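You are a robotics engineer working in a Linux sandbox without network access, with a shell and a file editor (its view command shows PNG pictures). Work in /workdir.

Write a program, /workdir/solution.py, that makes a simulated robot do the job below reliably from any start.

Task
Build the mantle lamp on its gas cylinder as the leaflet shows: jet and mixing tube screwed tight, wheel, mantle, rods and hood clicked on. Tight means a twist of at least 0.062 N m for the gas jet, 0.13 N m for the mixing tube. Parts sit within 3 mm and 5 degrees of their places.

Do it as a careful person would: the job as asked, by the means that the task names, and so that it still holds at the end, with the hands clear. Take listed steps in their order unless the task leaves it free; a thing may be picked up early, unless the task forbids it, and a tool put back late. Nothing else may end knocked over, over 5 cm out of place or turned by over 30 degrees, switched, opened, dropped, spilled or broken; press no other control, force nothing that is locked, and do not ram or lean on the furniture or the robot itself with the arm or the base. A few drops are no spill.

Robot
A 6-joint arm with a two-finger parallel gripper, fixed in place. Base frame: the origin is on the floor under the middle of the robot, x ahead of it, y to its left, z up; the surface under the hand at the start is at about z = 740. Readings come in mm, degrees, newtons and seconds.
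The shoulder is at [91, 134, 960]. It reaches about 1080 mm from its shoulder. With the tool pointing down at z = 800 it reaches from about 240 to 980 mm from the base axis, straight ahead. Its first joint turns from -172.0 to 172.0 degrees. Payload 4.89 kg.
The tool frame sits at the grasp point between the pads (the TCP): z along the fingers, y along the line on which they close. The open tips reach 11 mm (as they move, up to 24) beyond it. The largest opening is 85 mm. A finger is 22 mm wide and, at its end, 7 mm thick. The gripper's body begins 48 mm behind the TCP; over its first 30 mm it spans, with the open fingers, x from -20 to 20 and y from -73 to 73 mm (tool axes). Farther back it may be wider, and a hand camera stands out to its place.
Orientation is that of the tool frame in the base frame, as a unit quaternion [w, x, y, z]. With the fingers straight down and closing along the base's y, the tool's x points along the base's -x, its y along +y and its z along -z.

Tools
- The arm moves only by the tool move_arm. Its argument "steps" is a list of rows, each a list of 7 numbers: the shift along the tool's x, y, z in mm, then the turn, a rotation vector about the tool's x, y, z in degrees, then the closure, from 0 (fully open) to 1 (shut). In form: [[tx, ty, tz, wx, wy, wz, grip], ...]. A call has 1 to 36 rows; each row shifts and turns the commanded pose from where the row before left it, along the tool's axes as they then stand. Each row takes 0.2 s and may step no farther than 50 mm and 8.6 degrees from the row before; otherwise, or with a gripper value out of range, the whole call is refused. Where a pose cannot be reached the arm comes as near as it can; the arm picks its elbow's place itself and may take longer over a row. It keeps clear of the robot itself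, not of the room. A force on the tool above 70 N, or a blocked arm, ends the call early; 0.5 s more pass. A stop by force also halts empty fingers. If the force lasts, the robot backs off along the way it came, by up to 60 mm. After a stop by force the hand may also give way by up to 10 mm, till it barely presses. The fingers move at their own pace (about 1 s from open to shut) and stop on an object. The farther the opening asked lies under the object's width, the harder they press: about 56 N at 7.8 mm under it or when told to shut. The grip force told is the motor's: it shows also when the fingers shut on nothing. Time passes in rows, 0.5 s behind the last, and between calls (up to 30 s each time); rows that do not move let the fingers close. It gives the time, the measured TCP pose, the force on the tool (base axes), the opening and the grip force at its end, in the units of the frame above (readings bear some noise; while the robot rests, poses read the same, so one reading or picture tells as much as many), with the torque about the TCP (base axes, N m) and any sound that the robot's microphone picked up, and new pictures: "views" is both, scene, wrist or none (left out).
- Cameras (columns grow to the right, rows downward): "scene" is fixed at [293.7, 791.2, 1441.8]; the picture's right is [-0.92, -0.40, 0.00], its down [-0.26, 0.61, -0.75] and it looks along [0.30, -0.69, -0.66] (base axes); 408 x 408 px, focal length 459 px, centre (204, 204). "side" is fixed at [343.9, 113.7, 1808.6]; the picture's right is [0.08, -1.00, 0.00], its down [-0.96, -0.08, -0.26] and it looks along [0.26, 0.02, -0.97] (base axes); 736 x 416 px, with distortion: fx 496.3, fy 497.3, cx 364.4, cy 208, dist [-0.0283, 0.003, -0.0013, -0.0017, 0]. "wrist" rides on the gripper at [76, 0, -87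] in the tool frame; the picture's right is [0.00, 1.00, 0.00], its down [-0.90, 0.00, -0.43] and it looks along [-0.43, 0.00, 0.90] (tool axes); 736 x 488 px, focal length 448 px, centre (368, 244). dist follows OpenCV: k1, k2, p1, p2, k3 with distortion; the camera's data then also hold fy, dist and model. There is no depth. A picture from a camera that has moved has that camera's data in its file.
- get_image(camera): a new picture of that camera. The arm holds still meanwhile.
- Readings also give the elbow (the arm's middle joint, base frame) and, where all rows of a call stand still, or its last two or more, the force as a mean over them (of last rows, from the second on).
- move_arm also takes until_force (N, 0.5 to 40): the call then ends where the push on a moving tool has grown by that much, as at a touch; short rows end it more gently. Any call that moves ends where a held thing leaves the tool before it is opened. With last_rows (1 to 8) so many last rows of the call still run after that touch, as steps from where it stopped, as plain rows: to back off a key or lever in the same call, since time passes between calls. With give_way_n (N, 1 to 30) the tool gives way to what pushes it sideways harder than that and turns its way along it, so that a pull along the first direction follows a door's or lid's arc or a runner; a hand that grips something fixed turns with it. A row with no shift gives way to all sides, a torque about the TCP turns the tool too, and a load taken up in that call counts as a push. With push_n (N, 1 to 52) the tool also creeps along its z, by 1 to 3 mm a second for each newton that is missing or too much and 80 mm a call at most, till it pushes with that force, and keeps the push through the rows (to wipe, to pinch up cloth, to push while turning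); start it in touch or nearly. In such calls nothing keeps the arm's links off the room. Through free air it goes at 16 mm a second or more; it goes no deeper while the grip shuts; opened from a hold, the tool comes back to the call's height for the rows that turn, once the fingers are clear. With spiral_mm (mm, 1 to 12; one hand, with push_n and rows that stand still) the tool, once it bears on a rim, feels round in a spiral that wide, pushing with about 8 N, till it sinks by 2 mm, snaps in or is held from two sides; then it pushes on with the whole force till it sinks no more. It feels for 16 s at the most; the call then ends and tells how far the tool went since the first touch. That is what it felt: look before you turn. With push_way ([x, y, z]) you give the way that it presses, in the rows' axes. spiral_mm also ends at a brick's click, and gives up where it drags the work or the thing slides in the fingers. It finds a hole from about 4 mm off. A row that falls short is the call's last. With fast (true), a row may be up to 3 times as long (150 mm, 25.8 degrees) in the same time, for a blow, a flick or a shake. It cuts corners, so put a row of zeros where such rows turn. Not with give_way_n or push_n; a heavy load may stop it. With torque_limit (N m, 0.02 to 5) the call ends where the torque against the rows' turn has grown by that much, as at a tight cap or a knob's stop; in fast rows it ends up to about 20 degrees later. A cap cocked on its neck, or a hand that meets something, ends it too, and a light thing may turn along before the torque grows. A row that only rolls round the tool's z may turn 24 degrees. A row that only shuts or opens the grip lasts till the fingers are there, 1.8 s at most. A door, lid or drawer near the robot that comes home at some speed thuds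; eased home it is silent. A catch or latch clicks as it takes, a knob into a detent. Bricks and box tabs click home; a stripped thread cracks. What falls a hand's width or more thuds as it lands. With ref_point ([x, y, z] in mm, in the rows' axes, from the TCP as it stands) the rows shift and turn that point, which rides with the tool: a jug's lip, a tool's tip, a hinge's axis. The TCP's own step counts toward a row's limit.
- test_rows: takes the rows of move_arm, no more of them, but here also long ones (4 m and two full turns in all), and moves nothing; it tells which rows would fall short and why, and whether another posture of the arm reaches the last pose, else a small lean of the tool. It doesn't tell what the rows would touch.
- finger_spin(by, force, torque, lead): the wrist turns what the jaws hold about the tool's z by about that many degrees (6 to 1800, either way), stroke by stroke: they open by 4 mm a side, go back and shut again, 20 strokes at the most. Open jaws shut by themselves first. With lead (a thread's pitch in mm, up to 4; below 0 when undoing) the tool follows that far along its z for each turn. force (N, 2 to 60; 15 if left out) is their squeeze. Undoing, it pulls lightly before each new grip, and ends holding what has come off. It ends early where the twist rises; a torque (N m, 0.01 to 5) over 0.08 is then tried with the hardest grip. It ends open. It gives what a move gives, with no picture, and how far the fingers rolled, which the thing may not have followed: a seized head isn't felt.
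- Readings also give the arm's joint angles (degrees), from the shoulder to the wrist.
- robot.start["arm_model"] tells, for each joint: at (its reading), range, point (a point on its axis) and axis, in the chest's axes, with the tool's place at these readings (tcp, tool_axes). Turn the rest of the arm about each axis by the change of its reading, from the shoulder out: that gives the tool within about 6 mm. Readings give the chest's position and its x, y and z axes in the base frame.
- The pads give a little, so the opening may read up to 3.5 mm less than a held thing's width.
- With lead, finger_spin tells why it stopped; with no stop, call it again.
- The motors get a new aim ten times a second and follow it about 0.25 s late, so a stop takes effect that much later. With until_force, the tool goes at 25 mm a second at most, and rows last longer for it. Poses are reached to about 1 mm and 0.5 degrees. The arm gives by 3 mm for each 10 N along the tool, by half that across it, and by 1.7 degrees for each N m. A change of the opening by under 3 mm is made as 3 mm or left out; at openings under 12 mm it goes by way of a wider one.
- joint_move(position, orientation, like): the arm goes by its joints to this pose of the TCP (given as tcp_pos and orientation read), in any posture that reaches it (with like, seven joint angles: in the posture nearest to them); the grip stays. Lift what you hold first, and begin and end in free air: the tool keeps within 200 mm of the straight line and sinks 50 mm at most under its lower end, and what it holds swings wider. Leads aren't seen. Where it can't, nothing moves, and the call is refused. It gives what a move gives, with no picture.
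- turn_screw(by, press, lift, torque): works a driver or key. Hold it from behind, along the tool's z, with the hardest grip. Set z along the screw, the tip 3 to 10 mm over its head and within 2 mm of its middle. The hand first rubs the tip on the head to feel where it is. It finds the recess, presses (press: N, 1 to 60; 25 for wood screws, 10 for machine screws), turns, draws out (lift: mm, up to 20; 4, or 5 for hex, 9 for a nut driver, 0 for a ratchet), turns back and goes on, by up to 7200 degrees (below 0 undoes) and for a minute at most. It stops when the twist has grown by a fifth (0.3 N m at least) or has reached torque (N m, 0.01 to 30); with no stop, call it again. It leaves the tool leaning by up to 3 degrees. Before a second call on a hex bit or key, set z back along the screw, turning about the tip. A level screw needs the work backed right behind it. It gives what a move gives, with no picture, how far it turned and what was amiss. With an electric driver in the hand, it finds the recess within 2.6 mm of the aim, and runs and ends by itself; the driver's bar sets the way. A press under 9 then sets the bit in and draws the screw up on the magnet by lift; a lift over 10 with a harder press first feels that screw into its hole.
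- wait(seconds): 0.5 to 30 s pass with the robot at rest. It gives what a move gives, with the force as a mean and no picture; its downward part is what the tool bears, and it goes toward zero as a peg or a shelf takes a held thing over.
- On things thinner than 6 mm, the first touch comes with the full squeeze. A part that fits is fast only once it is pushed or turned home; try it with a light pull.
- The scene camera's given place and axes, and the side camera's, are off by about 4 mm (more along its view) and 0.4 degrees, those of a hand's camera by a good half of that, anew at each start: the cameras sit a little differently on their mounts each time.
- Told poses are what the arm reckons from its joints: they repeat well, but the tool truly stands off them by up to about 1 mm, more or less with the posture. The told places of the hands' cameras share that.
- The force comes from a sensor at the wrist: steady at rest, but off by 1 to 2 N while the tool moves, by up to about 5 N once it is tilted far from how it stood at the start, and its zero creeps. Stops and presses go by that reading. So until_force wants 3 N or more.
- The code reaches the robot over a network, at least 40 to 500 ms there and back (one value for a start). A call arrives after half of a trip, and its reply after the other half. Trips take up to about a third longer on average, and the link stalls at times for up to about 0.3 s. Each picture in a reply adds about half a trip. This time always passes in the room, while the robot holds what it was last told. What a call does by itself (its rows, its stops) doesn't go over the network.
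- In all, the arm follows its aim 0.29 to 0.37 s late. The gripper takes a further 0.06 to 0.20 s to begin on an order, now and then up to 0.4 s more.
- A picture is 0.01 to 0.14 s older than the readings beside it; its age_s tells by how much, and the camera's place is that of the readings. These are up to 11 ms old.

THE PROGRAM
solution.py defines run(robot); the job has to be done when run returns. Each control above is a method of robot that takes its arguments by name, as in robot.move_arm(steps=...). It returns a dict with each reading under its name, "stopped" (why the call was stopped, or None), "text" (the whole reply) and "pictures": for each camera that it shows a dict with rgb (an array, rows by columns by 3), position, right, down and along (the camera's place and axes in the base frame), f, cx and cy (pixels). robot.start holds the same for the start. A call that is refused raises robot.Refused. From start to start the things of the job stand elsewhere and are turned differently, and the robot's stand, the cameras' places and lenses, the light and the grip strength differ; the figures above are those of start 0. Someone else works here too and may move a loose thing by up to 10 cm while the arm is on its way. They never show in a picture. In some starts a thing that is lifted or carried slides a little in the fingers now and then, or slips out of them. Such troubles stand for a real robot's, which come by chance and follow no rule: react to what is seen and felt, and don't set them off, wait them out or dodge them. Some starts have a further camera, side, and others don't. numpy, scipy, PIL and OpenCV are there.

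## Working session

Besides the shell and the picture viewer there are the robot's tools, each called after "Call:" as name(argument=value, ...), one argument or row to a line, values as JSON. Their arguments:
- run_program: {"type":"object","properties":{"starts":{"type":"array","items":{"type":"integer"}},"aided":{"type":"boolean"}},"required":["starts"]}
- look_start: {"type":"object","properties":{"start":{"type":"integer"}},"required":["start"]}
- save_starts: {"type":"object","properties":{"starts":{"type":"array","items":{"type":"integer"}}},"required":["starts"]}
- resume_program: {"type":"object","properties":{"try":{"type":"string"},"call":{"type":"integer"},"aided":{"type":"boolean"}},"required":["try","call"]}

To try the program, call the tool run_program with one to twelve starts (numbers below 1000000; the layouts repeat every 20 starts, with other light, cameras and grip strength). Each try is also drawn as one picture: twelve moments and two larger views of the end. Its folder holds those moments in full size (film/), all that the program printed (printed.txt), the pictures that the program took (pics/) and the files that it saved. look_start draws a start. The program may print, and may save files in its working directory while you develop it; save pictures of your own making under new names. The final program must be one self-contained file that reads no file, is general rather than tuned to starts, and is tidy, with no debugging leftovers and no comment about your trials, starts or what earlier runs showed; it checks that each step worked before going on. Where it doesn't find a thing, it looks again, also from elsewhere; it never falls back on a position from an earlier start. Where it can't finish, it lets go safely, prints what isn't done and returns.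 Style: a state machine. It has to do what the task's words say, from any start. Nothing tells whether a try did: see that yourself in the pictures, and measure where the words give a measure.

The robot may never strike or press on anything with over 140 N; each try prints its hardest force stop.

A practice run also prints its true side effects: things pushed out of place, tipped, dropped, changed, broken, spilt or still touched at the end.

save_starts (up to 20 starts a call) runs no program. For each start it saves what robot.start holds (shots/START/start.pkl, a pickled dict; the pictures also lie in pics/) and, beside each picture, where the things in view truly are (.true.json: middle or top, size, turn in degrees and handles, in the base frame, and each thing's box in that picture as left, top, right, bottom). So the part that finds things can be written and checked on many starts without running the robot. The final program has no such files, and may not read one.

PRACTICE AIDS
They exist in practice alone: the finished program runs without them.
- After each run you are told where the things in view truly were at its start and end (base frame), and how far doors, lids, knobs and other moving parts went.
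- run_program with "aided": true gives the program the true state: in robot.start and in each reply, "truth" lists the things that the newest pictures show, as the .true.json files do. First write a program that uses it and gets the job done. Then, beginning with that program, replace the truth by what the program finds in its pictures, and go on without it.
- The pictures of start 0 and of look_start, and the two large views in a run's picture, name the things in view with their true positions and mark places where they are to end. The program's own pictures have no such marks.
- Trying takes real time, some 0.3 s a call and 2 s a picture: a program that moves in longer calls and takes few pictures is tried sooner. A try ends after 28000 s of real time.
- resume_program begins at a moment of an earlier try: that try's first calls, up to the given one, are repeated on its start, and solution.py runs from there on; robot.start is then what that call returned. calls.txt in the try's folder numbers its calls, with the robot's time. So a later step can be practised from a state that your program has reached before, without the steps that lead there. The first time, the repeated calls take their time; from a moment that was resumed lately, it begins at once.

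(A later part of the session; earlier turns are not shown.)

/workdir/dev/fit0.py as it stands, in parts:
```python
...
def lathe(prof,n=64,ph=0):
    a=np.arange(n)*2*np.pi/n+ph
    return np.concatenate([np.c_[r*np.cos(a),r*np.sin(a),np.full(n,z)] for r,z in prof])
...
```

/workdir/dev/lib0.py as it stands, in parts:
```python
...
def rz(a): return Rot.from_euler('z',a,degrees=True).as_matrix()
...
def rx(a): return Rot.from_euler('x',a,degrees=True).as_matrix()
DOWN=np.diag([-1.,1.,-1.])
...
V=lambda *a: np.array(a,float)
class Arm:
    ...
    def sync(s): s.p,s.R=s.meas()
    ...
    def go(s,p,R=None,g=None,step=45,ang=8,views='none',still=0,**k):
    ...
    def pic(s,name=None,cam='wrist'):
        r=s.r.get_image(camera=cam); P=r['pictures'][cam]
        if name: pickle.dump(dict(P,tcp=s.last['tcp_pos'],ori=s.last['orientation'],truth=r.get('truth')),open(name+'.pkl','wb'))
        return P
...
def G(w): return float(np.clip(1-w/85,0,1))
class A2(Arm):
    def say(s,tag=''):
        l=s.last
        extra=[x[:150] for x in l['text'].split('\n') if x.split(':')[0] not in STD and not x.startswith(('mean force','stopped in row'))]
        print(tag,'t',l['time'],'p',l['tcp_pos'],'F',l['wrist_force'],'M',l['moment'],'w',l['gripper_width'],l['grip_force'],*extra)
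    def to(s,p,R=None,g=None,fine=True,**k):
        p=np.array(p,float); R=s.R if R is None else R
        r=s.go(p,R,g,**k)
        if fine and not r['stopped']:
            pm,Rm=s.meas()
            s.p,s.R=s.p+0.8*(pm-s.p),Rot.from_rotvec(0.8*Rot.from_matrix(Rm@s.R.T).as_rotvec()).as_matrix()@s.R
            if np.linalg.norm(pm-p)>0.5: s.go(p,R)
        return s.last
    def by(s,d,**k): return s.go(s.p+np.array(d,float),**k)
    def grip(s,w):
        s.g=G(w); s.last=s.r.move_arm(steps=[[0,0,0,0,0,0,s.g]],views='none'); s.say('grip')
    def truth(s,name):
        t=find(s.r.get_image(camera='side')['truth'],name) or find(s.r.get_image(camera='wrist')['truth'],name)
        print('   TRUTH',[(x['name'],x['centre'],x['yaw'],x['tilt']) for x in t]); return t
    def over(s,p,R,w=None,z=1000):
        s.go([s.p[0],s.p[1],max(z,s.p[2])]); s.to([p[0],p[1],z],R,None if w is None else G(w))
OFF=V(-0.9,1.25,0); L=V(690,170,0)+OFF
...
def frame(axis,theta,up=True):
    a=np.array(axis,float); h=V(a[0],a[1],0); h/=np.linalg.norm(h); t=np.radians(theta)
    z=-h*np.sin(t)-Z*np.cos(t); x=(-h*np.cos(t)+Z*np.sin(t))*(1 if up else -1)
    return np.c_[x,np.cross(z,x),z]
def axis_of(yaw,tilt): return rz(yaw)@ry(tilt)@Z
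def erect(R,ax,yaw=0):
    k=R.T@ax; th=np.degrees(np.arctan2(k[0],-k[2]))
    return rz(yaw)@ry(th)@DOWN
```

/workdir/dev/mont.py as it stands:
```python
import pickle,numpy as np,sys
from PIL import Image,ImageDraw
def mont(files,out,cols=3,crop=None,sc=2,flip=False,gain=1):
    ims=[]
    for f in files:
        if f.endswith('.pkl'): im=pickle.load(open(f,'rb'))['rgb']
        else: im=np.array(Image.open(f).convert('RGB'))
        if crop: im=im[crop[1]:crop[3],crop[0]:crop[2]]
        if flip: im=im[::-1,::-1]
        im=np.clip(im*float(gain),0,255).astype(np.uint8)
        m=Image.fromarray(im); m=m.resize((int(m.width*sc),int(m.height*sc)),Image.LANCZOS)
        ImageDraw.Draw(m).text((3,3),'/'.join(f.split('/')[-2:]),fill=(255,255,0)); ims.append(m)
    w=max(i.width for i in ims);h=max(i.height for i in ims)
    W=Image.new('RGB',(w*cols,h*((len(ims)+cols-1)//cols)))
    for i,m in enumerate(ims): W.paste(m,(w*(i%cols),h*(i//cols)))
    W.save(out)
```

Call:
resume_program(
  try="008_start0",
  call=147,
  aided=true,
)

```text
start 0: the program ran to its end; ended at 388 s after 60 calls; force stops 0; side effects: none; picture: runs/010_start0/film.png
truly, at the start (base frame, mm): lamp dish middle [654.0, 443.0, 758.0], turned -82.0 degrees; spacer ring middle [559.0, 209.0, 756.0], turned 46.0 degrees; air sleeve middle [620.0, 11.0, 757.0], turned -18.0 degrees; lamp glass middle [712.0, 23.0, 799.0], turned 158.0 degrees; valve wheel middle [539.0, 280.0, 765.0], turned -90.0 degrees; gas jet middle [620.0, 305.0, 756.0], turned 81.0 degrees; mixing tube middle [546.0, 142.0, 763.0], turned -161.0 degrees; lamp mantle middle [504.0, -123.0, 765.0], turned 109.0 degrees; guard rod middle [565.0, 470.0, 799.0], turned -90.0 degrees; guard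 rod middle [565.0, 430.0, 799.0], turned -90.0 degrees; guard rod middle [565.0, 390.0, 799.0], turned -90.0 degrees; guard rod middle [565.0, 350.0, 799.0], turned -90.0 degrees; lamp hood middle [646.0, -228.0, 767.0], turned 90.0 degrees; gas cylinder middle [689.0, 170.0, 826.0], turned -90.0 degrees; mantle lamp board middle [635.0, 170.0, 758.0], turned -90.0 degrees
truly, at the end (base frame, mm): lamp dish middle [690.0, 170.0, 880.0], turned -91.0 degrees; spacer ring middle [690.0, 170.0, 885.0], turned 45.0 degrees; air sleeve middle [620.0, 11.0, 757.0], turned -18.0 degrees; lamp glass middle [712.0, 23.0, 799.0], turned 158.0 degrees; valve wheel middle [609.0, 171.0, 861.0], turned -90.0 degrees; mixing tube middle [690.0, 170.0, 912.0], turned -168.0 degrees; lamp mantle middle [504.0, -123.0, 765.0], turned 109.0 degrees; guard rod middle [565.0, 470.0, 799.0], turned -90.0 degrees; guard rod middle [565.0, 430.0, 799.0], turned -90.0 degrees; guard rod middle [565.0, 390.0, 799.0], turned -90.0 degrees; guard rod middle [565.0, 350.0, 799.0], turned -90.0 degrees; lamp hood middle [646.0, -228.0, 767.0], turned 90.0 degrees; gas cylinder middle [689.0, 170.0, 826.0], turned -90.0 degrees; mantle lamp board middle [635.0, 170.0, 758.0], turned -90.0 degrees; mantle lamp leaflet middle [987.0, 57.0, 873.0], turned -88.0 degrees
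   TRUTH [('mixing tube', [546.0, 142.0, 763.0], -161.0, 98)]
grip t 245.9 p [540.9, 124.1, 777.0] F [-0.3, -0.7, -0.7] M [0.21, -0.09, -0.02] w 17.8 56.0
[8.45439463e-17 7.96386974e-17 1.00000000e+00]
   TRUTH [('mixing tube', [689.0, 170.0, 937.0], -167.0, 1)]
STOP stopped in row 10: the force on the tool changed by as much as was asked
touch t 258.2 p [672.5, 171.3, 931.3] F [1.9, 0.1, -0.7] M [0.06, -0.03, 0.03] w 17.8 55.9
   TRUTH [('mixing tube', [690.0, 170.0, 915.0], -167.0, 0)]
grip t 259.7 p [672.5, 171.3, 931.4] F [1.3, -0.3, -1.1] M [0.07, -0.01, 0.03] w 36.3 0.1
   TRUTH [('mixing tube', [690.0, 170.0, 915.0], -167.0, 0)]
   TRUTH [('mixing tube', [690.0, 170.0, 915.0], -167.0, 0)]
spin t 295.6 p [689.6, 171.5, 921.8] F [0.0, 0.0, -0.1] M [0.02, 0.02, 0.01] w 38.5 0.1 fingers rolled: 360.0 strokes: 4
None
   TRUTH [('mixing tube', [690.0, 170.0, 914.0], -166.0, 0)]
spin t 326.1 p [689.7, 171.9, 920.9] F [-0.4, 1.0, -0.2] M [-0.13, -0.05, 0.01] w 38.5 0.0 fingers rolled: 360.0 strokes: 4
None
   TRUTH [('mixing tube', [690.0, 170.0, 913.0], -166.0, 0)]
spin t 365.0 p [689.9, 171.8, 920.0] F [-0.2, 0.4, 0.1] M [-0.03, -0.02, -0.01] w 38.5 0.0 fingers rolled: 331.0 strokes: 5
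the twist at the wrist rose to the torque asked for
   TRUTH [('mixing tube', [690.0, 170.0, 912.0], -159.0, 0)]
grip t 372.9 p [689.9, 171.8, 920.0] F [-0.2, 0.4, 0.2] M [-0.05, -0.02, -0.01] w 25.2 55.4
0 1.0 0.197 -162.0 None
1 4.7 0.27 -165.0 None
2 8.7 0.38 -168.0 None
grip t 386.8 p [690.0, 171.8, 920.0] F [-0.4, 0.5, -0.1] M [-0.05, -0.04, 0.01] w 36.3 0.0
```

```bash
cd /workdir; D=$(ls -d runs/* | tail -1); echo $D; head -c 600 $D/printed.txt; tail -1 $D/calls.txt; cd dev; python3 -c "
from mont import *
d='../$D/'
mont([d+f't{n}.pkl' for n in range(6)],'../view/a.png',3,(238,200,498,440),1.6,False,1.2)
"
```

```text
runs/010_start0
   TRUTH [('mixing tube', [546.0, 142.0, 763.0], -161.0, 98)]
grip t 245.9 p [540.9, 124.1, 777.0] F [-0.3, -0.7, -0.7] M [0.21, -0.09, -0.02] w 17.8 56.0
[8.45439463e-17 7.96386974e-17 1.00000000e+00]
   TRUTH [('mixing tube', [689.0, 170.0, 937.0], -167.0, 1)]
STOP stopped in row 10: the force on the tool changed by as much as was asked
touch t 258.2 p [672.5, 171.3, 931.3] F [1.9, 0.1, -0.7] M [0.06, -0.03, 0.03] w 17.8 55.9
   TRUTH [('mixing tube', [690.0, 170.0, 915.0], -167.0, 0)]
grip t 259.7 p [672.5, 171.3, 931.4] F [1.3, -0.3, -1.1] M [0.07, -0.01, 0.03] w 36.3 0.1
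   TRUTH [('mixin207 387.9 s get_image
```

View /workdir/view/a.png

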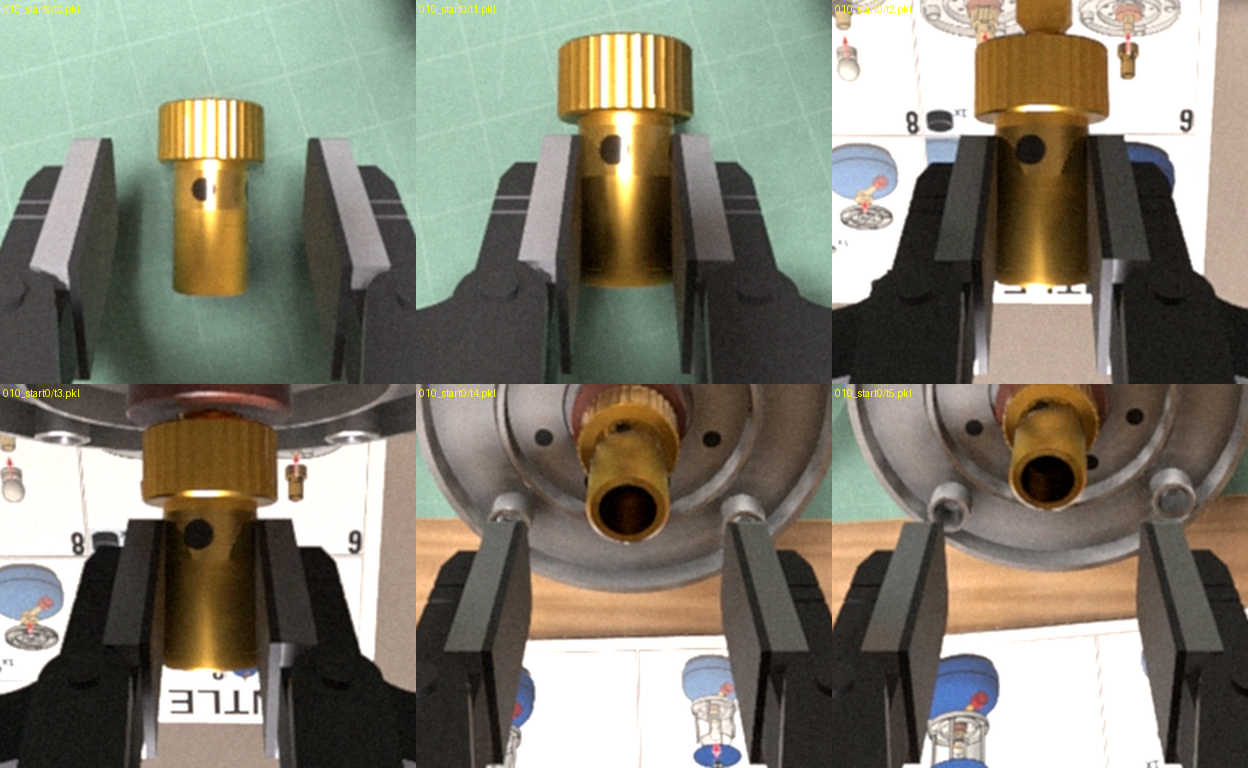

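```bash
cd /workdir; ls runs dev; cd dev; cat > e10.py <<'E'
def run(robot):
    a=A2(robot); a.g=G(36)
    t=a.truth('air sleeve'); c=V(620,11.3,757.5)+OFF
    a.over(c,DOWN,40,z=990); a.to([c[0],c[1],810]); a.pic('s0'); a.to([c[0],c[1],751+24+2]); a.grip(21); a.by([0,0,30]); a.pic('s1')
    a.over(L,DOWN,z=1000); a.to(L+Z*(934+26+3)); a.pic('s2'); a.by([0,0,-40],step=3,until_force=5); a.say('touch'); a.truth('air sleeve')
    a.grip(38); a.by([0,0,60]); a.truth('air sleeve'); a.pic('s3')
    # mantle: collar towards -x, bulb towards +x
    t=a.truth('lamp mantle'); c=V(504.3,-123,764.8)+OFF; ax=axis_of(5.6,86.6)
    R=frame(ax,-5,True); print(R.round(2))
    R=frame(ax,20,False)
    for th,up in ((20,False),):
        pass
    col=c-ax*15
    R=frame(ax,35,False)
    g=col-ax*4; g[2]=752.5; p=g-R@V(11,0,23.9)
    a.over(p,R,42,z=1000); a.to(p+Z*50); a.pic('m0'); a.to(p); a.pic('m1'); a.grip(21); a.by([0,0,30]); a.pic('m2'); a.truth('lamp mantle')
    inh=R.T@(c-p); print(inh); R2=erect(R,ax); print(R2.round(2),R2@R.T@ax)
    a.by([0,0,230])
E
cat lib0.py e10.py > ../solution.py; python3 - <<'E'
import numpy as np
# distance from the bulb's centre to the pad rectangle, for a mantle lying on the mat
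for th in (0,15,25,35,45,55):
    t=np.radians(th); z=np.array([-np.sin(t),-np.cos(t)]); x=np.array([-np.cos(t),np.sin(t)])
    out=[]
    for s0 in (-6,-3,0,3,6,9,12):
        corner=np.array([s0,1.5])
        def uv(p): d=p-corner; return d@x,-(d@z)
        u,v=uv(np.array([28,14.])); db=np.hypot(max(-u,u-22,0),max(-v,v-37.5,0))
        s=np.linspace(0,13,131); ok=[0<=uv(np.array([k,12.6]))[0]<=22 and uv(np.array([k,12.6]))[1]>=0 for k in s]
        out.append(f'{s0}: bulb {db:.1f} len {sum(ok)/10:.0f}')
    print(th,' | '.join(out))
E
```

```text
dev:
e1.py
e2.py
e3.py
e4.py
e5.py
e6.py
e7.py
e8.py
e9.py
fit0.py
g1.py
g2.py
grid.py
lib0.py
mont.py

runs:
002_start0
003_start0
004_start0
005_start0
006_start0
007_start0
008_start0
009_start0
010_start0
0 -6: bulb 34.0 len 0 | -3: bulb 31.0 len 0 | 0: bulb 28.0 len 0 | 3: bulb 25.0 len 3 | 6: bulb 22.0 len 6 | 9: bulb 19.0 len 9 | 12: bulb 16.0 len 12
15 -6: bulb 29.6 len 0 | -3: bulb 26.7 len 0 | 0: bulb 23.8 len 3 | 3: bulb 20.9 len 6 | 6: bulb 18.0 len 9 | 9: bulb 15.1 len 12 | 12: bulb 12.2 len 13
25 -6: bulb 25.5 len 0 | -3: bulb 22.8 len 2 | 0: bulb 20.1 len 5 | 3: bulb 17.4 len 8 | 6: bulb 14.7 len 11 | 9: bulb 11.9 len 13 | 12: bulb 9.2 len 13
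35 -6: bulb 20.7 len 2 | -3: bulb 18.2 len 5 | 0: bulb 15.8 len 8 | 3: bulb 13.3 len 11 | 6: bulb 10.9 len 13 | 9: bulb 8.4 len 13 | 12: bulb 5.9 len 13
45 -6: bulb 15.2 len 5 | -3: bulb 13.1 len 8 | 0: bulb 11.0 len 11 | 3: bulb 8.8 len 13 | 6: bulb 6.7 len 13 | 9: bulb 4.6 len 13 | 12: bulb 2.5 len 12
55 -6: bulb 9.3 len 10 | -3: bulb 7.5 len 13 | 0: bulb 5.8 len 13 | 3: bulb 4.1 len 13 | 6: bulb 2.4 len 13 | 9: bulb 0.7 len 12 | 12: bulb 0.0 len 9
```

```bash
cd /workdir/dev; cat > e10.py <<'E'
def run(robot):
    a=A2(robot); a.g=G(36)
    c=V(620,11.3,757.5)+OFF
    a.over(c,DOWN,40,z=990); a.to([c[0],c[1],810]); a.pic('s0'); a.to([c[0],c[1],751+24+2]); a.grip(21); a.by([0,0,30]); a.pic('s1')
    a.over(L,DOWN,z=1000); a.to(L+Z*(934+26+3)); a.pic('s2'); a.by([0,0,-40],step=3,until_force=5); a.say('touch'); a.truth('air sleeve')
    a.grip(38); a.by([0,0,60]); a.truth('air sleeve'); a.pic('s3')
    c=V(504.3,-123,764.8)+OFF; ax=axis_of(5.6,86.6); R=frame(ax,42)
    g=c+ax*(3-21.7); g[2]=752.5; p=g-R@V(-11,0,23.9)
    a.over(p,R,42,z=1000); a.to(p+Z*50); a.pic('m0'); a.to(p); a.grip(0); a.by([0,0,30]); a.pic('m1'); a.truth('lamp mantle')
    inh=R.T@(c-p); R2=erect(R,ax)
    a.by([0,0,230]); a.to(L+Z*1000-R2@inh,R2); a.to(L+Z*(934+21.7+3)-R2@inh); a.pic('m2'); a.truth('lamp mantle')
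    a.by([0,0,-16],step=2,until_force=4); a.say('touch'); a.truth('lamp mantle')
    for i in range(8):
        a.by([0,0,-1.5]); a.say('push')
        if a.last.get('heard') or a.last['wrist_force'][2]>30: break
    a.pic('m3'); a.truth('lamp mantle'); a.sync()
    a.grip(44); a.go(a.p-R2[:,2]*60); a.truth('lamp mantle'); a.pic('m4')
E
cat lib0.py e10.py > ../solution.py
cat > last.sh <<'E'
#!/bin/bash
ls -d /workdir/runs/* | tail -1
E
chmod +x last.sh
```

```text
(no output)
```

Call:
resume_program(
  try="010_start0",
  call=207,
  aided=true,
)

```text
start 0: the program ran to its end; ended at 440 s after 55 calls; force stops 0; side effects: none; picture: runs/011_start0/film.png
truly, at the start (base frame, mm): lamp dish middle [654.0, 443.0, 758.0], turned -82.0 degrees; spacer ring middle [559.0, 209.0, 756.0], turned 46.0 degrees; air sleeve middle [620.0, 11.0, 757.0], turned -18.0 degrees; lamp glass middle [712.0, 23.0, 799.0], turned 158.0 degrees; valve wheel middle [539.0, 280.0, 765.0], turned -90.0 degrees; gas jet middle [620.0, 305.0, 756.0], turned 81.0 degrees; mixing tube middle [546.0, 142.0, 763.0], turned -161.0 degrees; lamp mantle middle [504.0, -123.0, 765.0], turned 109.0 degrees; guard rod middle [565.0, 470.0, 799.0], turned -90.0 degrees; guard rod middle [565.0, 430.0, 799.0], turned -90.0 degrees; guard rod middle [565.0, 390.0, 799.0], turned -90.0 degrees; guard rod middle [565.0, 350.0, 799.0], turned -90.0 degrees; lamp hood middle [646.0, -228.0, 767.0], turned 90.0 degrees; gas cylinder middle [689.0, 170.0, 826.0], turned -90.0 degrees; mantle lamp board middle [635.0, 170.0, 758.0], turned -90.0 degrees
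truly, at the end (base frame, mm): lamp dish middle [690.0, 170.0, 880.0], turned -91.0 degrees; spacer ring middle [690.0, 170.0, 885.0], turned 45.0 degrees; air sleeve middle [691.0, 170.0, 910.0], turned -23.0 degrees; lamp glass middle [712.0, 23.0, 799.0], turned 158.0 degrees; valve wheel middle [609.0, 171.0, 861.0], turned -90.0 degrees; mixing tube middle [690.0, 170.0, 912.0], turned -168.0 degrees; lamp mantle middle [690.0, 170.0, 948.0], turned 165.0 degrees; guard rod middle [565.0, 470.0, 799.0], turned -90.0 degrees; guard rod middle [565.0, 430.0, 799.0], turned -90.0 degrees; guard rod middle [565.0, 390.0, 799.0], turned -90.0 degrees; guard rod middle [565.0, 350.0, 799.0], turned -90.0 degrees; lamp hood middle [646.0, -228.0, 767.0], turned 90.0 degrees; gas cylinder middle [689.0, 170.0, 826.0], turned -90.0 degrees; mantle lamp board middle [635.0, 170.0, 758.0], turned -90.0 degrees; mantle lamp leaflet middle [987.0, 57.0, 873.0], turned -88.0 degrees
grip t 397.4 p [619.2, 13.2, 776.3] F [-0.4, 0.2, 0.1] M [-0.02, -0.06, 0.01] w 24.1 16.4
STOP stopped in row 14: the force on the tool changed by as much as was asked
touch t 407.2 p [689.3, 171.3, 929.4] F [-0.1, -0.1, 0.4] M [0.03, -0.04, 0.01] w 24.1 16.0
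   TRUTH [('air sleeve', [690.0, 170.0, 910.0], -18.0, 0)]
grip t 408.6 p [689.3, 171.3, 929.4] F [-0.3, 0.0, 0.4] M [0.01, -0.03, 0.02] w 38.5 0.1
   TRUTH [('air sleeve', [690.0, 170.0, 910.0], -17.0, 0)]
grip t 420.3 p [493.4, -123.4, 777.2] F [-1.1, 1.1, 0.5] M [-0.11, -0.16, 0.11] w 24.4 55.3
   TRUTH [('lamp mantle', [503.0, -123.0, 795.0], 106.0, 87)]
   TRUTH [('lamp mantle', [690.0, 170.0, 959.0], 165.0, 1)]
STOP stopped in row 8: the force on the tool changed by as much as was asked
touch t 431.4 p [675.9, 171.0, 938.8] F [1.2, -0.8, 0.2] M [0.14, 0.04, 0.1] w 24.4 56.1
   TRUTH [('lamp mantle', [690.0, 170.0, 949.0], 165.0, 1)]
push t 432.3 p [675.9, 171.0, 938.6] F [1.2, -0.9, 3.2] M [0.16, -0.02, 0.1] w 24.4 55.7
push t 433.2 p [675.9, 171.0, 938.4] F [1.1, -0.6, 5.4] M [0.14, -0.08, 0.06] w 24.4 56.0
push t 434.1 p [675.9, 171.0, 938.3] F [1.0, -0.8, 7.7] M [0.15, -0.1, 0.08] w 24.4 55.8
push t 435.0 p [675.9, 170.9, 938.5] F [1.1, -0.7, 11.2] M [0.13, -0.16, 0.06] w 24.4 55.3
push t 435.9 p [676.0, 171.0, 938.4] F [0.9, -0.7, 13.5] M [0.12, -0.15, 0.07] w 24.4 55.6
push t 436.8 p [675.8, 171.4, 937.3] F [0.3, -1.5, 14.8] M [0.26, -0.16, 0.12] w 24.4 55.6 heard: snap
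   TRUTH [('lamp mantle', [690.0, 170.0, 948.0], 165.0, 0)]
grip t 438.7 p [675.7, 171.4, 937.3] F [1.1, -0.7, -0.7] M [0.11, 0.05, 0.07] w 44.0 0.0
   TRUTH [('lamp mantle', [690.0, 170.0, 948.0], 165.0, 0)]
```

```bash
cd /workdir/dev; D=$(./last.sh); echo $D; head -c 500 $D/printed.txt; tail -1 $D/calls.txt; python3 -c "
from mont import *
d='$D/'
mont([d+f'{n}.pkl' for n in 's0 s1 s2 s3 m0 m1 m2 m3'.split()],'../view/a.png',4,(238,200,498,440),1.3,False,1.2)
"
```

```text
/workdir/runs/011_start0
grip t 397.4 p [619.2, 13.2, 776.3] F [-0.4, 0.2, 0.1] M [-0.02, -0.06, 0.01] w 24.1 16.4
STOP stopped in row 14: the force on the tool changed by as much as was asked
touch t 407.2 p [689.3, 171.3, 929.4] F [-0.1, -0.1, 0.4] M [0.03, -0.04, 0.01] w 24.1 16.0
   TRUTH [('air sleeve', [690.0, 170.0, 910.0], -18.0, 0)]
grip t 408.6 p [689.3, 171.3, 929.4] F [-0.3, 0.0, 0.4] M [0.01, -0.03, 0.02] w 38.5 0.1
   TRUTH [('air sleeve', [690.0, 170.0, 910.0], -17.0, 0)]
grip t 420.3 p [493.4, -123.4, 77262 440.1 s get_image
```

View /workdir/view/a.png

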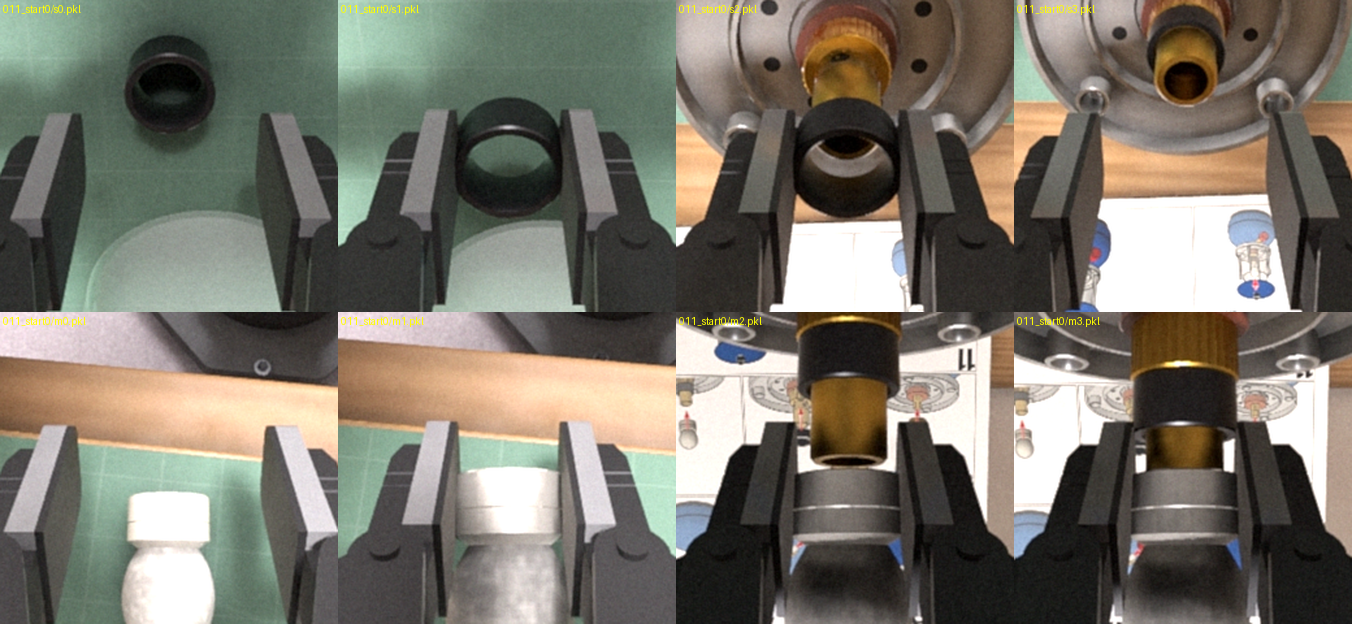

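```bash
cd /workdir/dev; cat > g3.py <<'E'
from g2 import *
def dish(r,h,rs,ro,ri,hs,rd,dd,zd,q,zq,rr,zr):
    P=[lathe([(r,0),(r,h)],128)]
    for k in range(4):
        a=np.pi/4+k*np.pi/2; c=V(rs*np.cos(a),rs*np.sin(a),0); P+=[lathe([(ro,hs)],32)+c]
    for k in range(8):
        a=np.pi/8+k*np.pi/4; P+=[lathe([(dd,zd)],24)+V(rd*np.cos(a),rd*np.sin(a),0)]
    P+=[lathe([(q*2**.5,zq)],4,np.pi/4),lathe([(rr,zr)],96)]
    return P
go('dish',[d+'dish0',d+'dish1',d+'dish2',d3+'dish1',d3+'dish0'],dish,'r h rs ro ri hs rd dd zd q zq rr zr',[60,10,51,6,4,14,26,2.6,4,9.6,7,38,11],[653,445,751,8,0],[[]]*15,(6,4,3,2,2),psig=[5,5,.01,5,.01])
go('glass',[d+'glass0',d+'glass1',d+'glass2',d3+'glass0'],lambda r,h,ri:[lathe([(r,h)],96),lathe([(ri,h)],96)],'r h ri',[42,96,39.5],[711,25,751,0,0],[[],[]],(3,2,2),psig=[5,5,.01,.01,.01])
E
python3 g3.py; python3 -c "
from mont import *
W=Image.new('RGB',(1446,964))
for i,n in enumerate(['dish','glass']): W.paste(Image.open(f'../view/f_{n}.png').crop((0,0,1446,482)),(0,482*i))
W.save('../view/a.png')"
```

```text
n 2839 med 0.16 in1 0.94
dish [652.6  444.95 753.61   7.46   0.16] {'r': 60.11, 'h': 10.63, 'rs': 50.96, 'ro': 5.76, 'ri': 4.0, 'hs': 11.47, 'rd': 26.99, 'dd': 2.71, 'zd': 1.75, 'q': 10.26, 'zq': 4.63, 'rr': 36.65, 'zr': 9.68}
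n 1120 med 0.15 in1 0.99
glass [711.65  25.16 751.     0.     0.  ] {'r': 42.07, 'h': 95.84, 'ri': 38.92}
```

View /workdir/view/a.png

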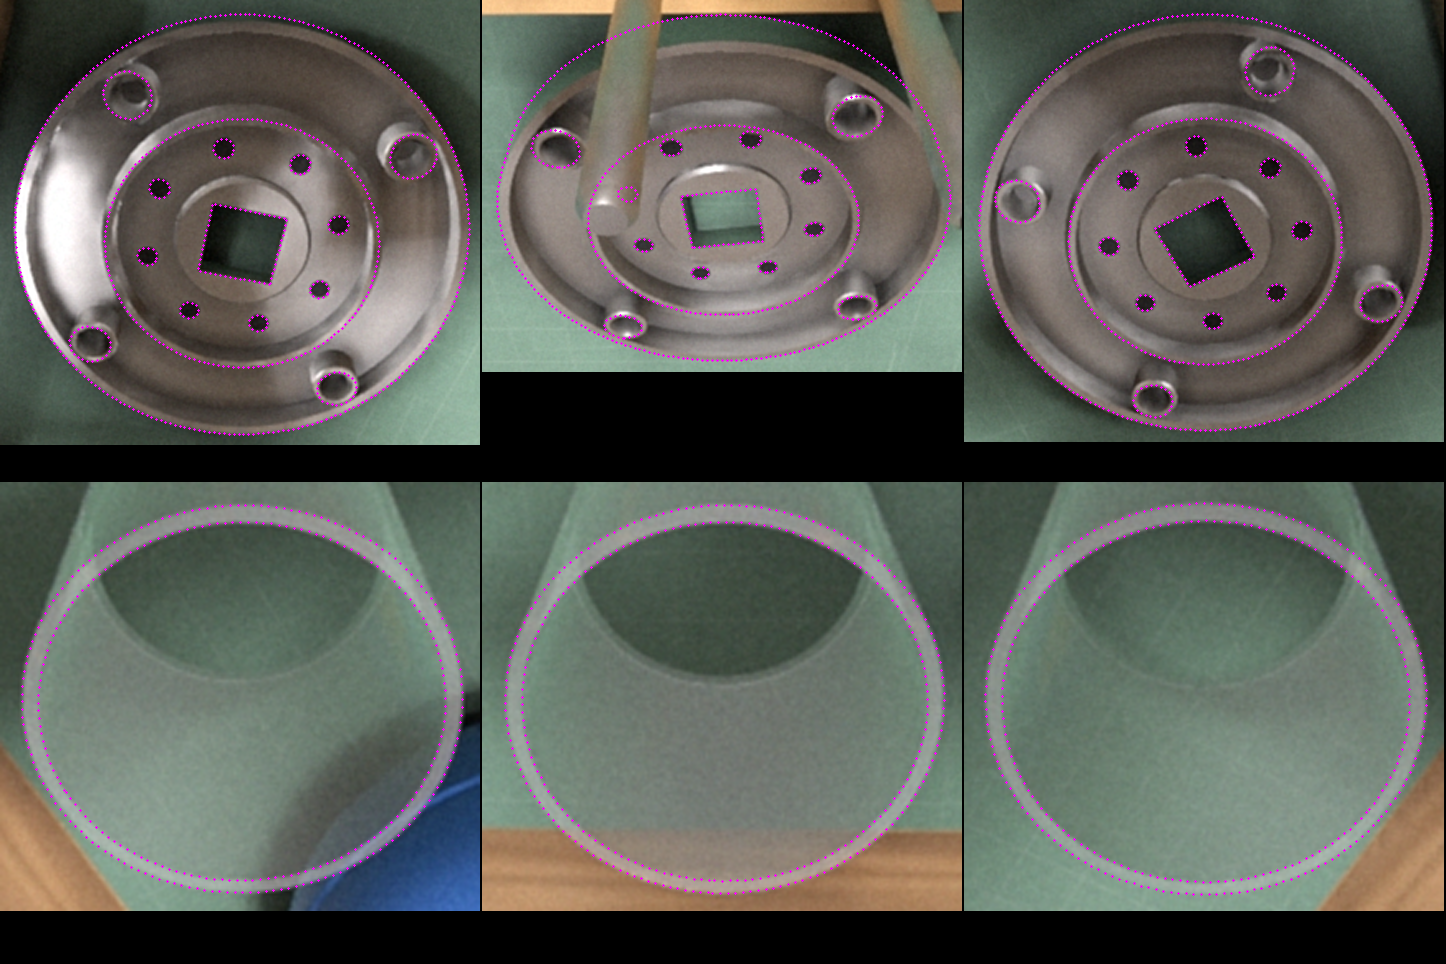

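```bash
cd /workdir/dev; cat > e11.py <<'E'
def run(robot):
    a=A2(robot); a.g=G(44)
    a.by([0,0,80])
    for k,(ang,yaw) in enumerate(((44,44),(-46,-46),(134,-46),(-136,44))):
        c=V(565,350+40*k,0)+OFF+V(-0.3,0.3,0)
        a.over(c,DOWN,20,z=1040 if k else 1000); a.to(c+Z*890)
        if k==0: a.pic('r0')
        a.to(c+Z*(847-30+24.2)); a.grip(0); a.by([0,0,40]); 
        if k==0: a.pic('r1')
        s=L+rz(ang)@V(51,0,0); R=rz(yaw)@DOWN
        a.over(s,R,z=1090); a.to(s+Z*(887+90.2+3))
        if k==0: a.pic('r2')
        a.by([0,0,-16],step=2,until_force=4); a.say('touch')
        for i in range(8):
            a.by([0,0,-2]); 
            if a.last.get('heard') or a.last['wrist_force'][2]>35: break
        a.say('push'); a.sync(); a.by([0,0,2]); a.say('pull'); a.by([0,0,-2]); a.grip(20); a.by([0,0,50])
    a.truth('guard rod'); a.pic('r3')
    c=V(712.4,23,0)+OFF; p=c+V(0,-40.3,0)
    a.over(p,DOWN,18,z=1040); a.to(p+Z*890); a.pic('g0'); a.to(p+Z*(847-24+24)); a.grip(0); a.by([0,0,30]); a.say(); a.pic('g1'); a.truth('lamp glass')
    s=L+V(0,-40.3,0); a.over(s,DOWN,z=1090); a.to(s+Z*(887+96+4)); a.truth('lamp glass'); a.pic('g2')
    a.by([0,0,-18],step=2,until_force=4); a.say('touch'); a.grip(16); a.by([0,0,60]); a.truth('lamp glass')
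    ax=axis_of(-90,12.7); c=V(646,-228,767.2)+OFF; R=rx(12.7)@DOWN; p=c+ax*(4+24)
    a.over(p,R,36,z=1040); a.to(p+ax*50); a.pic('h0'); a.to(p); a.grip(0); a.by([0,0,40]); a.pic('h1'); a.truth('lamp hood')
    a.by([0,0,280]); a.to([480,380,1150],DOWN); a.go([480,420,1250],rx(100)@DOWN); a.say(); a.pic('h2','scene')
    a.go([480,380,1150],DOWN); a.to(L+Z*1070); a.to(L+Z*(973+48+4)); a.pic('h3'); a.truth('lamp hood')
    a.by([0,0,-20],step=2,until_force=4); a.say('touch'); a.truth('lamp hood')
    for i in range(8):
        a.by([0,0,-2]); a.say('push')
        if a.last.get('heard') or a.last['wrist_force'][2]>40: break
    a.truth('lamp hood')
E
cat lib0.py e11.py > ../solution.py
```

```text
(no output)
```

Call:
resume_program(
  try="011_start0",
  call=262,
  aided=true,
)

```text
start 0: the program ran to its end; ended at 622 s after 157 calls; force stops 0; side effects: ml hood is still touched; picture: runs/012_start0/film.png
truly, at the start (base frame, mm): lamp dish middle [654.0, 443.0, 758.0], turned -82.0 degrees; spacer ring middle [559.0, 209.0, 756.0], turned 46.0 degrees; air sleeve middle [620.0, 11.0, 757.0], turned -18.0 degrees; lamp glass middle [712.0, 23.0, 799.0], turned 158.0 degrees; valve wheel middle [539.0, 280.0, 765.0], turned -90.0 degrees; gas jet middle [620.0, 305.0, 756.0], turned 81.0 degrees; mixing tube middle [546.0, 142.0, 763.0], turned -161.0 degrees; lamp mantle middle [504.0, -123.0, 765.0], turned 109.0 degrees; guard rod middle [565.0, 470.0, 799.0], turned -90.0 degrees; guard rod middle [565.0, 430.0, 799.0], turned -90.0 degrees; guard rod middle [565.0, 390.0, 799.0], turned -90.0 degrees; guard rod middle [565.0, 350.0, 799.0], turned -90.0 degrees; lamp hood middle [646.0, -228.0, 767.0], turned 90.0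 degrees; gas cylinder middle [689.0, 170.0, 826.0], turned -90.0 degrees; mantle lamp board middle [635.0, 170.0, 758.0], turned -90.0 degrees
truly, at the end (base frame, mm): lamp dish middle [690.0, 170.0, 880.0], turned -91.0 degrees; spacer ring middle [690.0, 170.0, 885.0], turned 45.0 degrees; air sleeve middle [691.0, 170.0, 910.0], turned -23.0 degrees; lamp glass middle [691.0, 169.0, 925.0], turned 158.0 degrees; valve wheel middle [609.0, 171.0, 861.0], turned -90.0 degrees; mixing tube middle [690.0, 170.0, 912.0], turned -168.0 degrees; lamp mantle middle [690.0, 170.0, 948.0], turned 165.0 degrees; guard rod middle [654.0, 135.0, 925.0], turned -46.0 degrees; guard rod middle [655.0, 206.0, 925.0], turned -136.0 degrees; guard rod middle [726.0, 205.0, 925.0], turned -46.0 degrees; lamp hood middle [692.0, 167.0, 990.0], turned 89.0 degrees; gas cylinder middle [689.0, 170.0, 826.0], turned -90.0 degrees; mantle lamp board middle [635.0, 170.0, 758.0], turned -90.0 degrees; mantle lamp leaflet middle [987.0, 57.0, 873.0], turned -88.0 degrees
0.09, -0.03, 0.0] w 6.7 54.9 heard: snap
pull t 556.3 p [653.7, 136.2, 967.1] F [2.7, 1.7, 6.8] M [-0.08, -0.03, 0.0] w 6.7 54.9
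grip t 558.7 p [653.8, 136.2, 967.1] F [-0.7, 0.2, -0.1] M [-0.03, -0.08, 0.0] w 20.0 0.1
   TRUTH [('guard rod', [654.0, 135.0, 925.0], -46.0, 0), ('guard rod', [655.0, 206.0, 925.0], -136.0, 0), ('guard rod', [725.0, 134.0, 925.0], -136.0, 0), ('guard rod', [726.0, 205.0, 925.0], -46.0, 0)]
grip t 569.5 p [711.5, -16.9, 847.1] F [-0.4, 0.1, 0.2] M [0.02, -0.05, 0.01] w 4.4 52.8
 t 570.4 p [711.3, -16.9, 877.2] F [-0.3, 0.3, -2.1] M [-0.07, -0.04, 0.01] w 4.4 52.9
   TRUTH [('lamp glass', [712.0, 22.0, 829.0], 158.0, 0)]
   TRUTH [('lamp glass', [690.0, 169.0, 939.0], 158.0, 0)]
STOP stopped in row 9: the force on the tool changed by as much as was asked
touch t 578.8 p [689.5, 131.0, 973.1] F [0.0, -0.3, 1.0] M [0.09, -0.1, 0.01] w 4.4 52.8
grip t 580.2 p [689.5, 131.0, 973.1] F [-0.1, 0.0, 0.6] M [0.03, -0.01, 0.02] w 15.9 0.1
   TRUTH [('lamp glass', [690.0, 170.0, 925.0], 158.0, 0)]
grip t 591.1 p [644.9, -233.2, 794.9] F [-0.7, 0.0, 0.3] M [0.05, -0.11, -0.03] w 20.0 55.8
   TRUTH [('lamp hood', [646.0, -228.0, 808.0], 90.0, 12)]
 t 602.2 p [480.3, 414.4, 1236.6] F [-1.9, -1.1, -3.1] M [0.44, -0.07, -0.33] w 20.0 56.1 out of reach, approached as far as the arm can: row 12 (row 12: the arm can't take that pose from this posture; short by 6.0 mm and 6.0 degrees)
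   TRUTH [('lamp hood', [691.0, 167.0, 999.0], 90.0, 1)]
STOP stopped in row 5: the force on the tool changed by as much as was asked
touch t 614.4 p [688.9, 168.5, 1020.4] F [-0.3, 0.1, 0.6] M [0.02, -0.03, 0.01] w 20.0 55.5
   TRUTH [('lamp hood', [691.0, 167.0, 992.0], 90.0, 1)]
push t 615.4 p [688.9, 168.5, 1020.2] F [-1.2, 0.4, 4.2] M [-0.12, -0.16, 0.02] w 20.0 55.8
push t 616.2 p [688.7, 168.6, 1019.9] F [-1.4, 0.3, 6.4] M [-0.21, -0.18, 0.0] w 20.0 55.6
push t 617.1 p [688.7, 168.7, 1019.6] F [-1.5, 0.3, 9.5] M [-0.35, -0.16, -0.02] w 20.0 55.7
push t 618.0 p [688.7, 168.8, 1019.2] F [-2.1, -0.1, 13.3] M [-0.43, -0.16, -0.05] w 20.0 56.0
push t 618.9 p [688.6, 169.0, 1018.9] F [-2.6, 0.0, 15.8] M [-0.51, -0.2, -0.08] w 20.0 55.8
push t 619.8 p [689.3, 168.6, 1018.4] F [-2.9, -0.2, 18.8] M [-0.68, -0.28, -0.1] w 20.0 56.0
push t 620.7 p [689.5, 168.7, 1018.4] F [-4.1, 0.4, 21.9] M [-0.69, -0.26, -0.08] w 20.0 56.0
push t 621.6 p [689.3, 168.8, 1018.3] F [-4.3, 1.5, 25.9] M [-0.8, -0.19, -0.1] w 20.0 55.9
   TRUTH [('lamp hood', [692.0, 167.0, 990.0], 89.0, 4)]
```

```bash
cd /workdir/dev; D=$(./last.sh); echo $D; head -c 2300 $D/printed.txt | cut -c1-190; tail -1 $D/calls.txt; python3 -c "
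from mont import *
d='$D/'
mont([d+f'{n}.pkl' for n in 'r0 r1 r2 r3 g1 g2 h1 h3 h2'.split()],'../view/a.png',3,(60,60,660,488),0.8,False,1.2)
"
```

```text
/workdir/runs/012_start0
grip t 450.9 p [563.7, 351.5, 840.9] F [-0.5, 0.1, 0.4] M [-0.01, -0.06, 0.01] w 6.7 54.4
STOP stopped in row 8: the force on the tool changed by as much as was asked
touch t 461.0 p [724.8, 205.8, 966.8] F [-0.9, -2.4, -1.6] M [0.0, -0.05, 0.01] w 6.7 54.6 heard: snap
push t 468.1 p [725.6, 206.3, 965.4] F [-7.3, -2.0, 27.7] M [0.02, 0.18, 0.02] w 6.7 54.9
pull t 469.0 p [725.5, 206.3, 965.4] F [-5.2, -1.4, 24.1] M [0.03, 0.11, 0.02] w 6.7 54.9
grip t 472.0 p [725.3, 206.3, 965.4] F [-0.3, 0.5, 0.2] M [-0.05, -0.03, 0.02] w 20.0 0.1
grip t 482.8 p [564.4, 391.1, 841.1] F [-0.3, 0.2, 0.2] M [-0.03, -0.05, 0.0] w 6.7 55.3
STOP stopped in row 8: the force on the tool changed by as much as was asked
touch t 492.9 p [724.7, 134.7, 968.2] F [0.5, -0.1, 1.2] M [0.12, 0.02, 0.02] w 6.7 54.4
push t 495.6 p [724.6, 135.0, 966.8] F [0.3, 1.4, 10.7] M [0.11, -0.01, 0.01] w 6.7 54.8 heard: snap
pull t 496.5 p [724.8, 135.0, 966.9] F [-1.5, 1.9, 7.2] M [0.14, -0.04, -0.01] w 6.7 54.9
grip t 498.9 p [724.7, 135.2, 966.9] F [0.1, -0.3, 0.5] M [0.07, 0.02, 0.0] w 20.0 0.1
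grip t 511.6 p [564.5, 430.9, 841.2] F [-0.4, 0.3, 0.2] M [-0.02, -0.06, -0.01] w 6.7 55.2
STOP stopped in row 8: the force on the tool changed by as much as was asked
touch t 521.8 p [653.0, 208.3, 968.2] F [0.2, 0.1, 1.0] M [-0.01, -0.02, 0.01] w 6.7 54.8
push t 524.5 p [653.3, 207.9, 967.1] F [-1.8, -1.0, 11.4] M [0.01, 0.11, 0.01] w 6.7 55.0 heard: snap
pull t 525.4 p [653.3, 207.8, 967.1] F [-1.1, -0.2, 6.7] M [0.02, 0.06, 0.02] w 6.7 54.6
grip t 528.5 p [653.6, 207.5, 967.2] F [-0.1, 0.1, 0.1] M [0.01, -0.01, 0.02] w 20.0 0.2
grip t 540.1 p [564.1, 472.0, 841.2] F [-0.4, 0.1, -0.1] M [-0.05, -0.07, 0.0] w 6.7 54.8
STOP stopped in row 6: the force on the tool changed by as much as was asked
touch t 550.1 p [652.9, 135.9, 973.5] F [0.0, 0.0, -0.6] M [0.02, -0.16, 0.0] w 6.7 55.2
push t 555.4 p [653.6, 136.3, 967.1] F [2.7, 0.2, 10.6] M [-0.09, -0.03, 0.0] w 6.7 54.9 heard: snap
pull t 556.3 p [653.7, 136.2, 967.1] F [2.7, 1.7, 6.8] M [-0.08, -0.03, 0.0] w 6.7 54.9
grip t 558.7 p [653.8, 136.2, 967.1] F [-0.7, 0.2, -0.1] M [-0.03, -0.08, 0.0] w 20.0 0.1
   TRUTH [('guard rod', [654.0, 135.0, 925.0], -46.0, 0), ('guard rod', [655.0, 206.0, 925.0], -136.0, 0), ('guard rod', [725.0, 134.0, 925.0], -136.0, 0)
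419 621.7 s get_image
```

View /workdir/view/a.png

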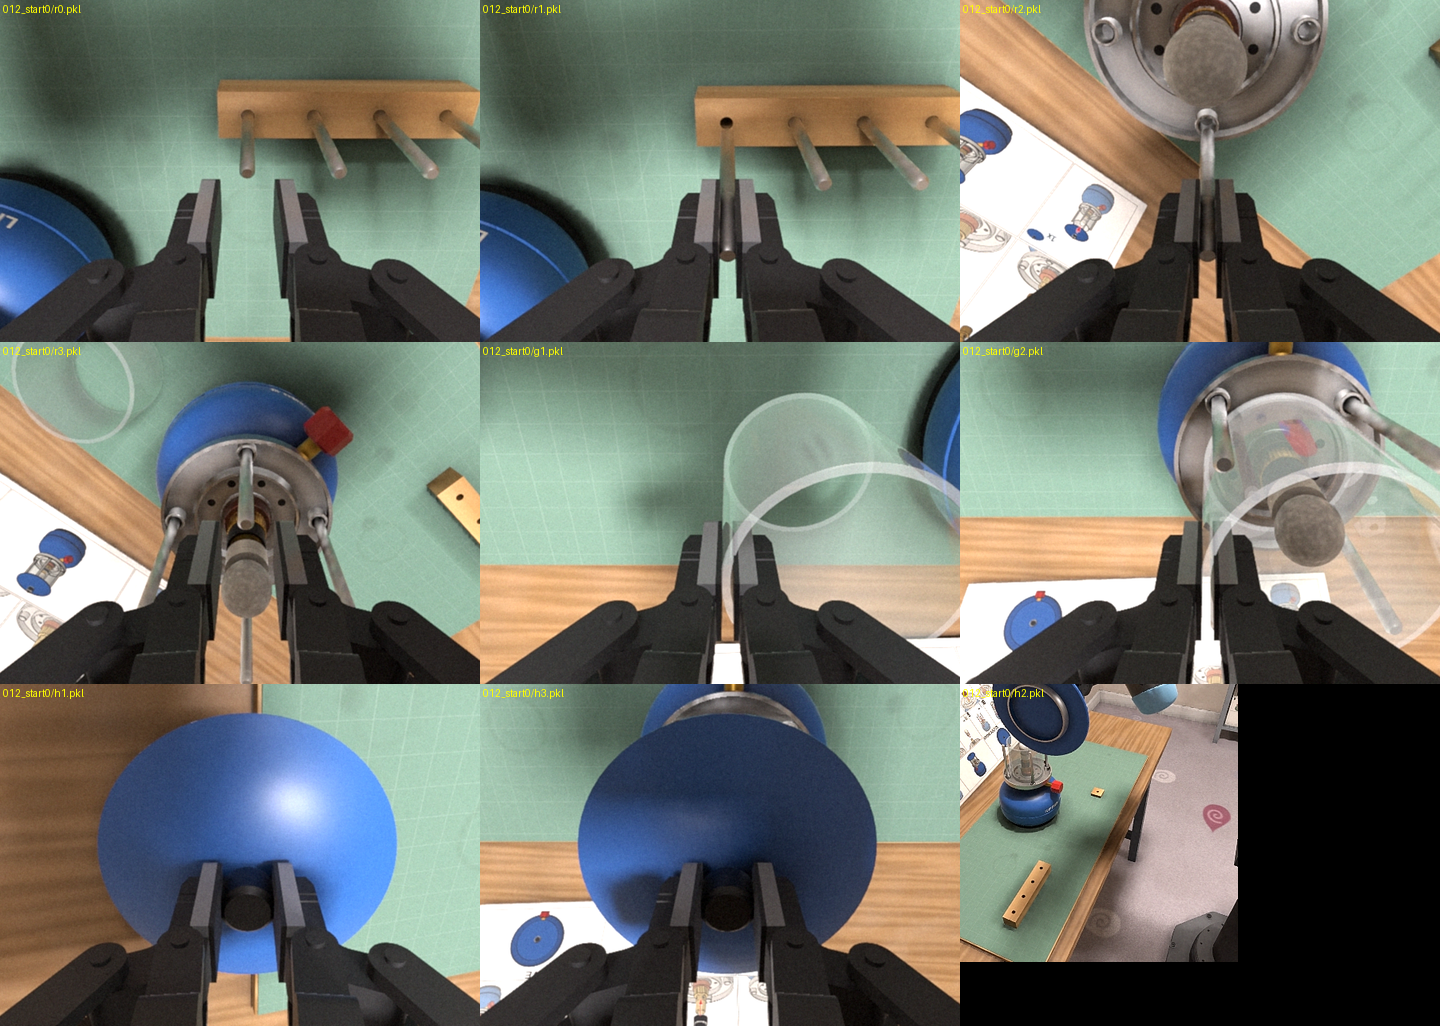

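```bash
cd /workdir/dev; cat > e12.py <<'E'
def run(robot):
    a=A2(robot); a.g=1.0
    a.by([0,0,35]); a.sync(); t=a.truth('lamp hood')
    a.to(L+Z*1030,DOWN); a.to(L+Z*1030,DOWN); a.say(); t=a.truth('lamp hood'); a.pic('h3')
    a.by([0,0,-25],step=2,until_force=4); a.say('touch'); a.truth('lamp hood')
    for i in range(8):
        a.by([0,0,-2]); a.say('push')
        if a.last.get('heard') or a.last['wrist_force'][2]>40: break
    a.sync(); a.by([0,0,2]); a.say('pull'); a.by([0,0,-2]); a.grip(36); a.by([0,0,60])
    a.truth('lamp hood'); a.pic('h4')
E
cat lib0.py e12.py > ../solution.py
```

```text
(no output)
```

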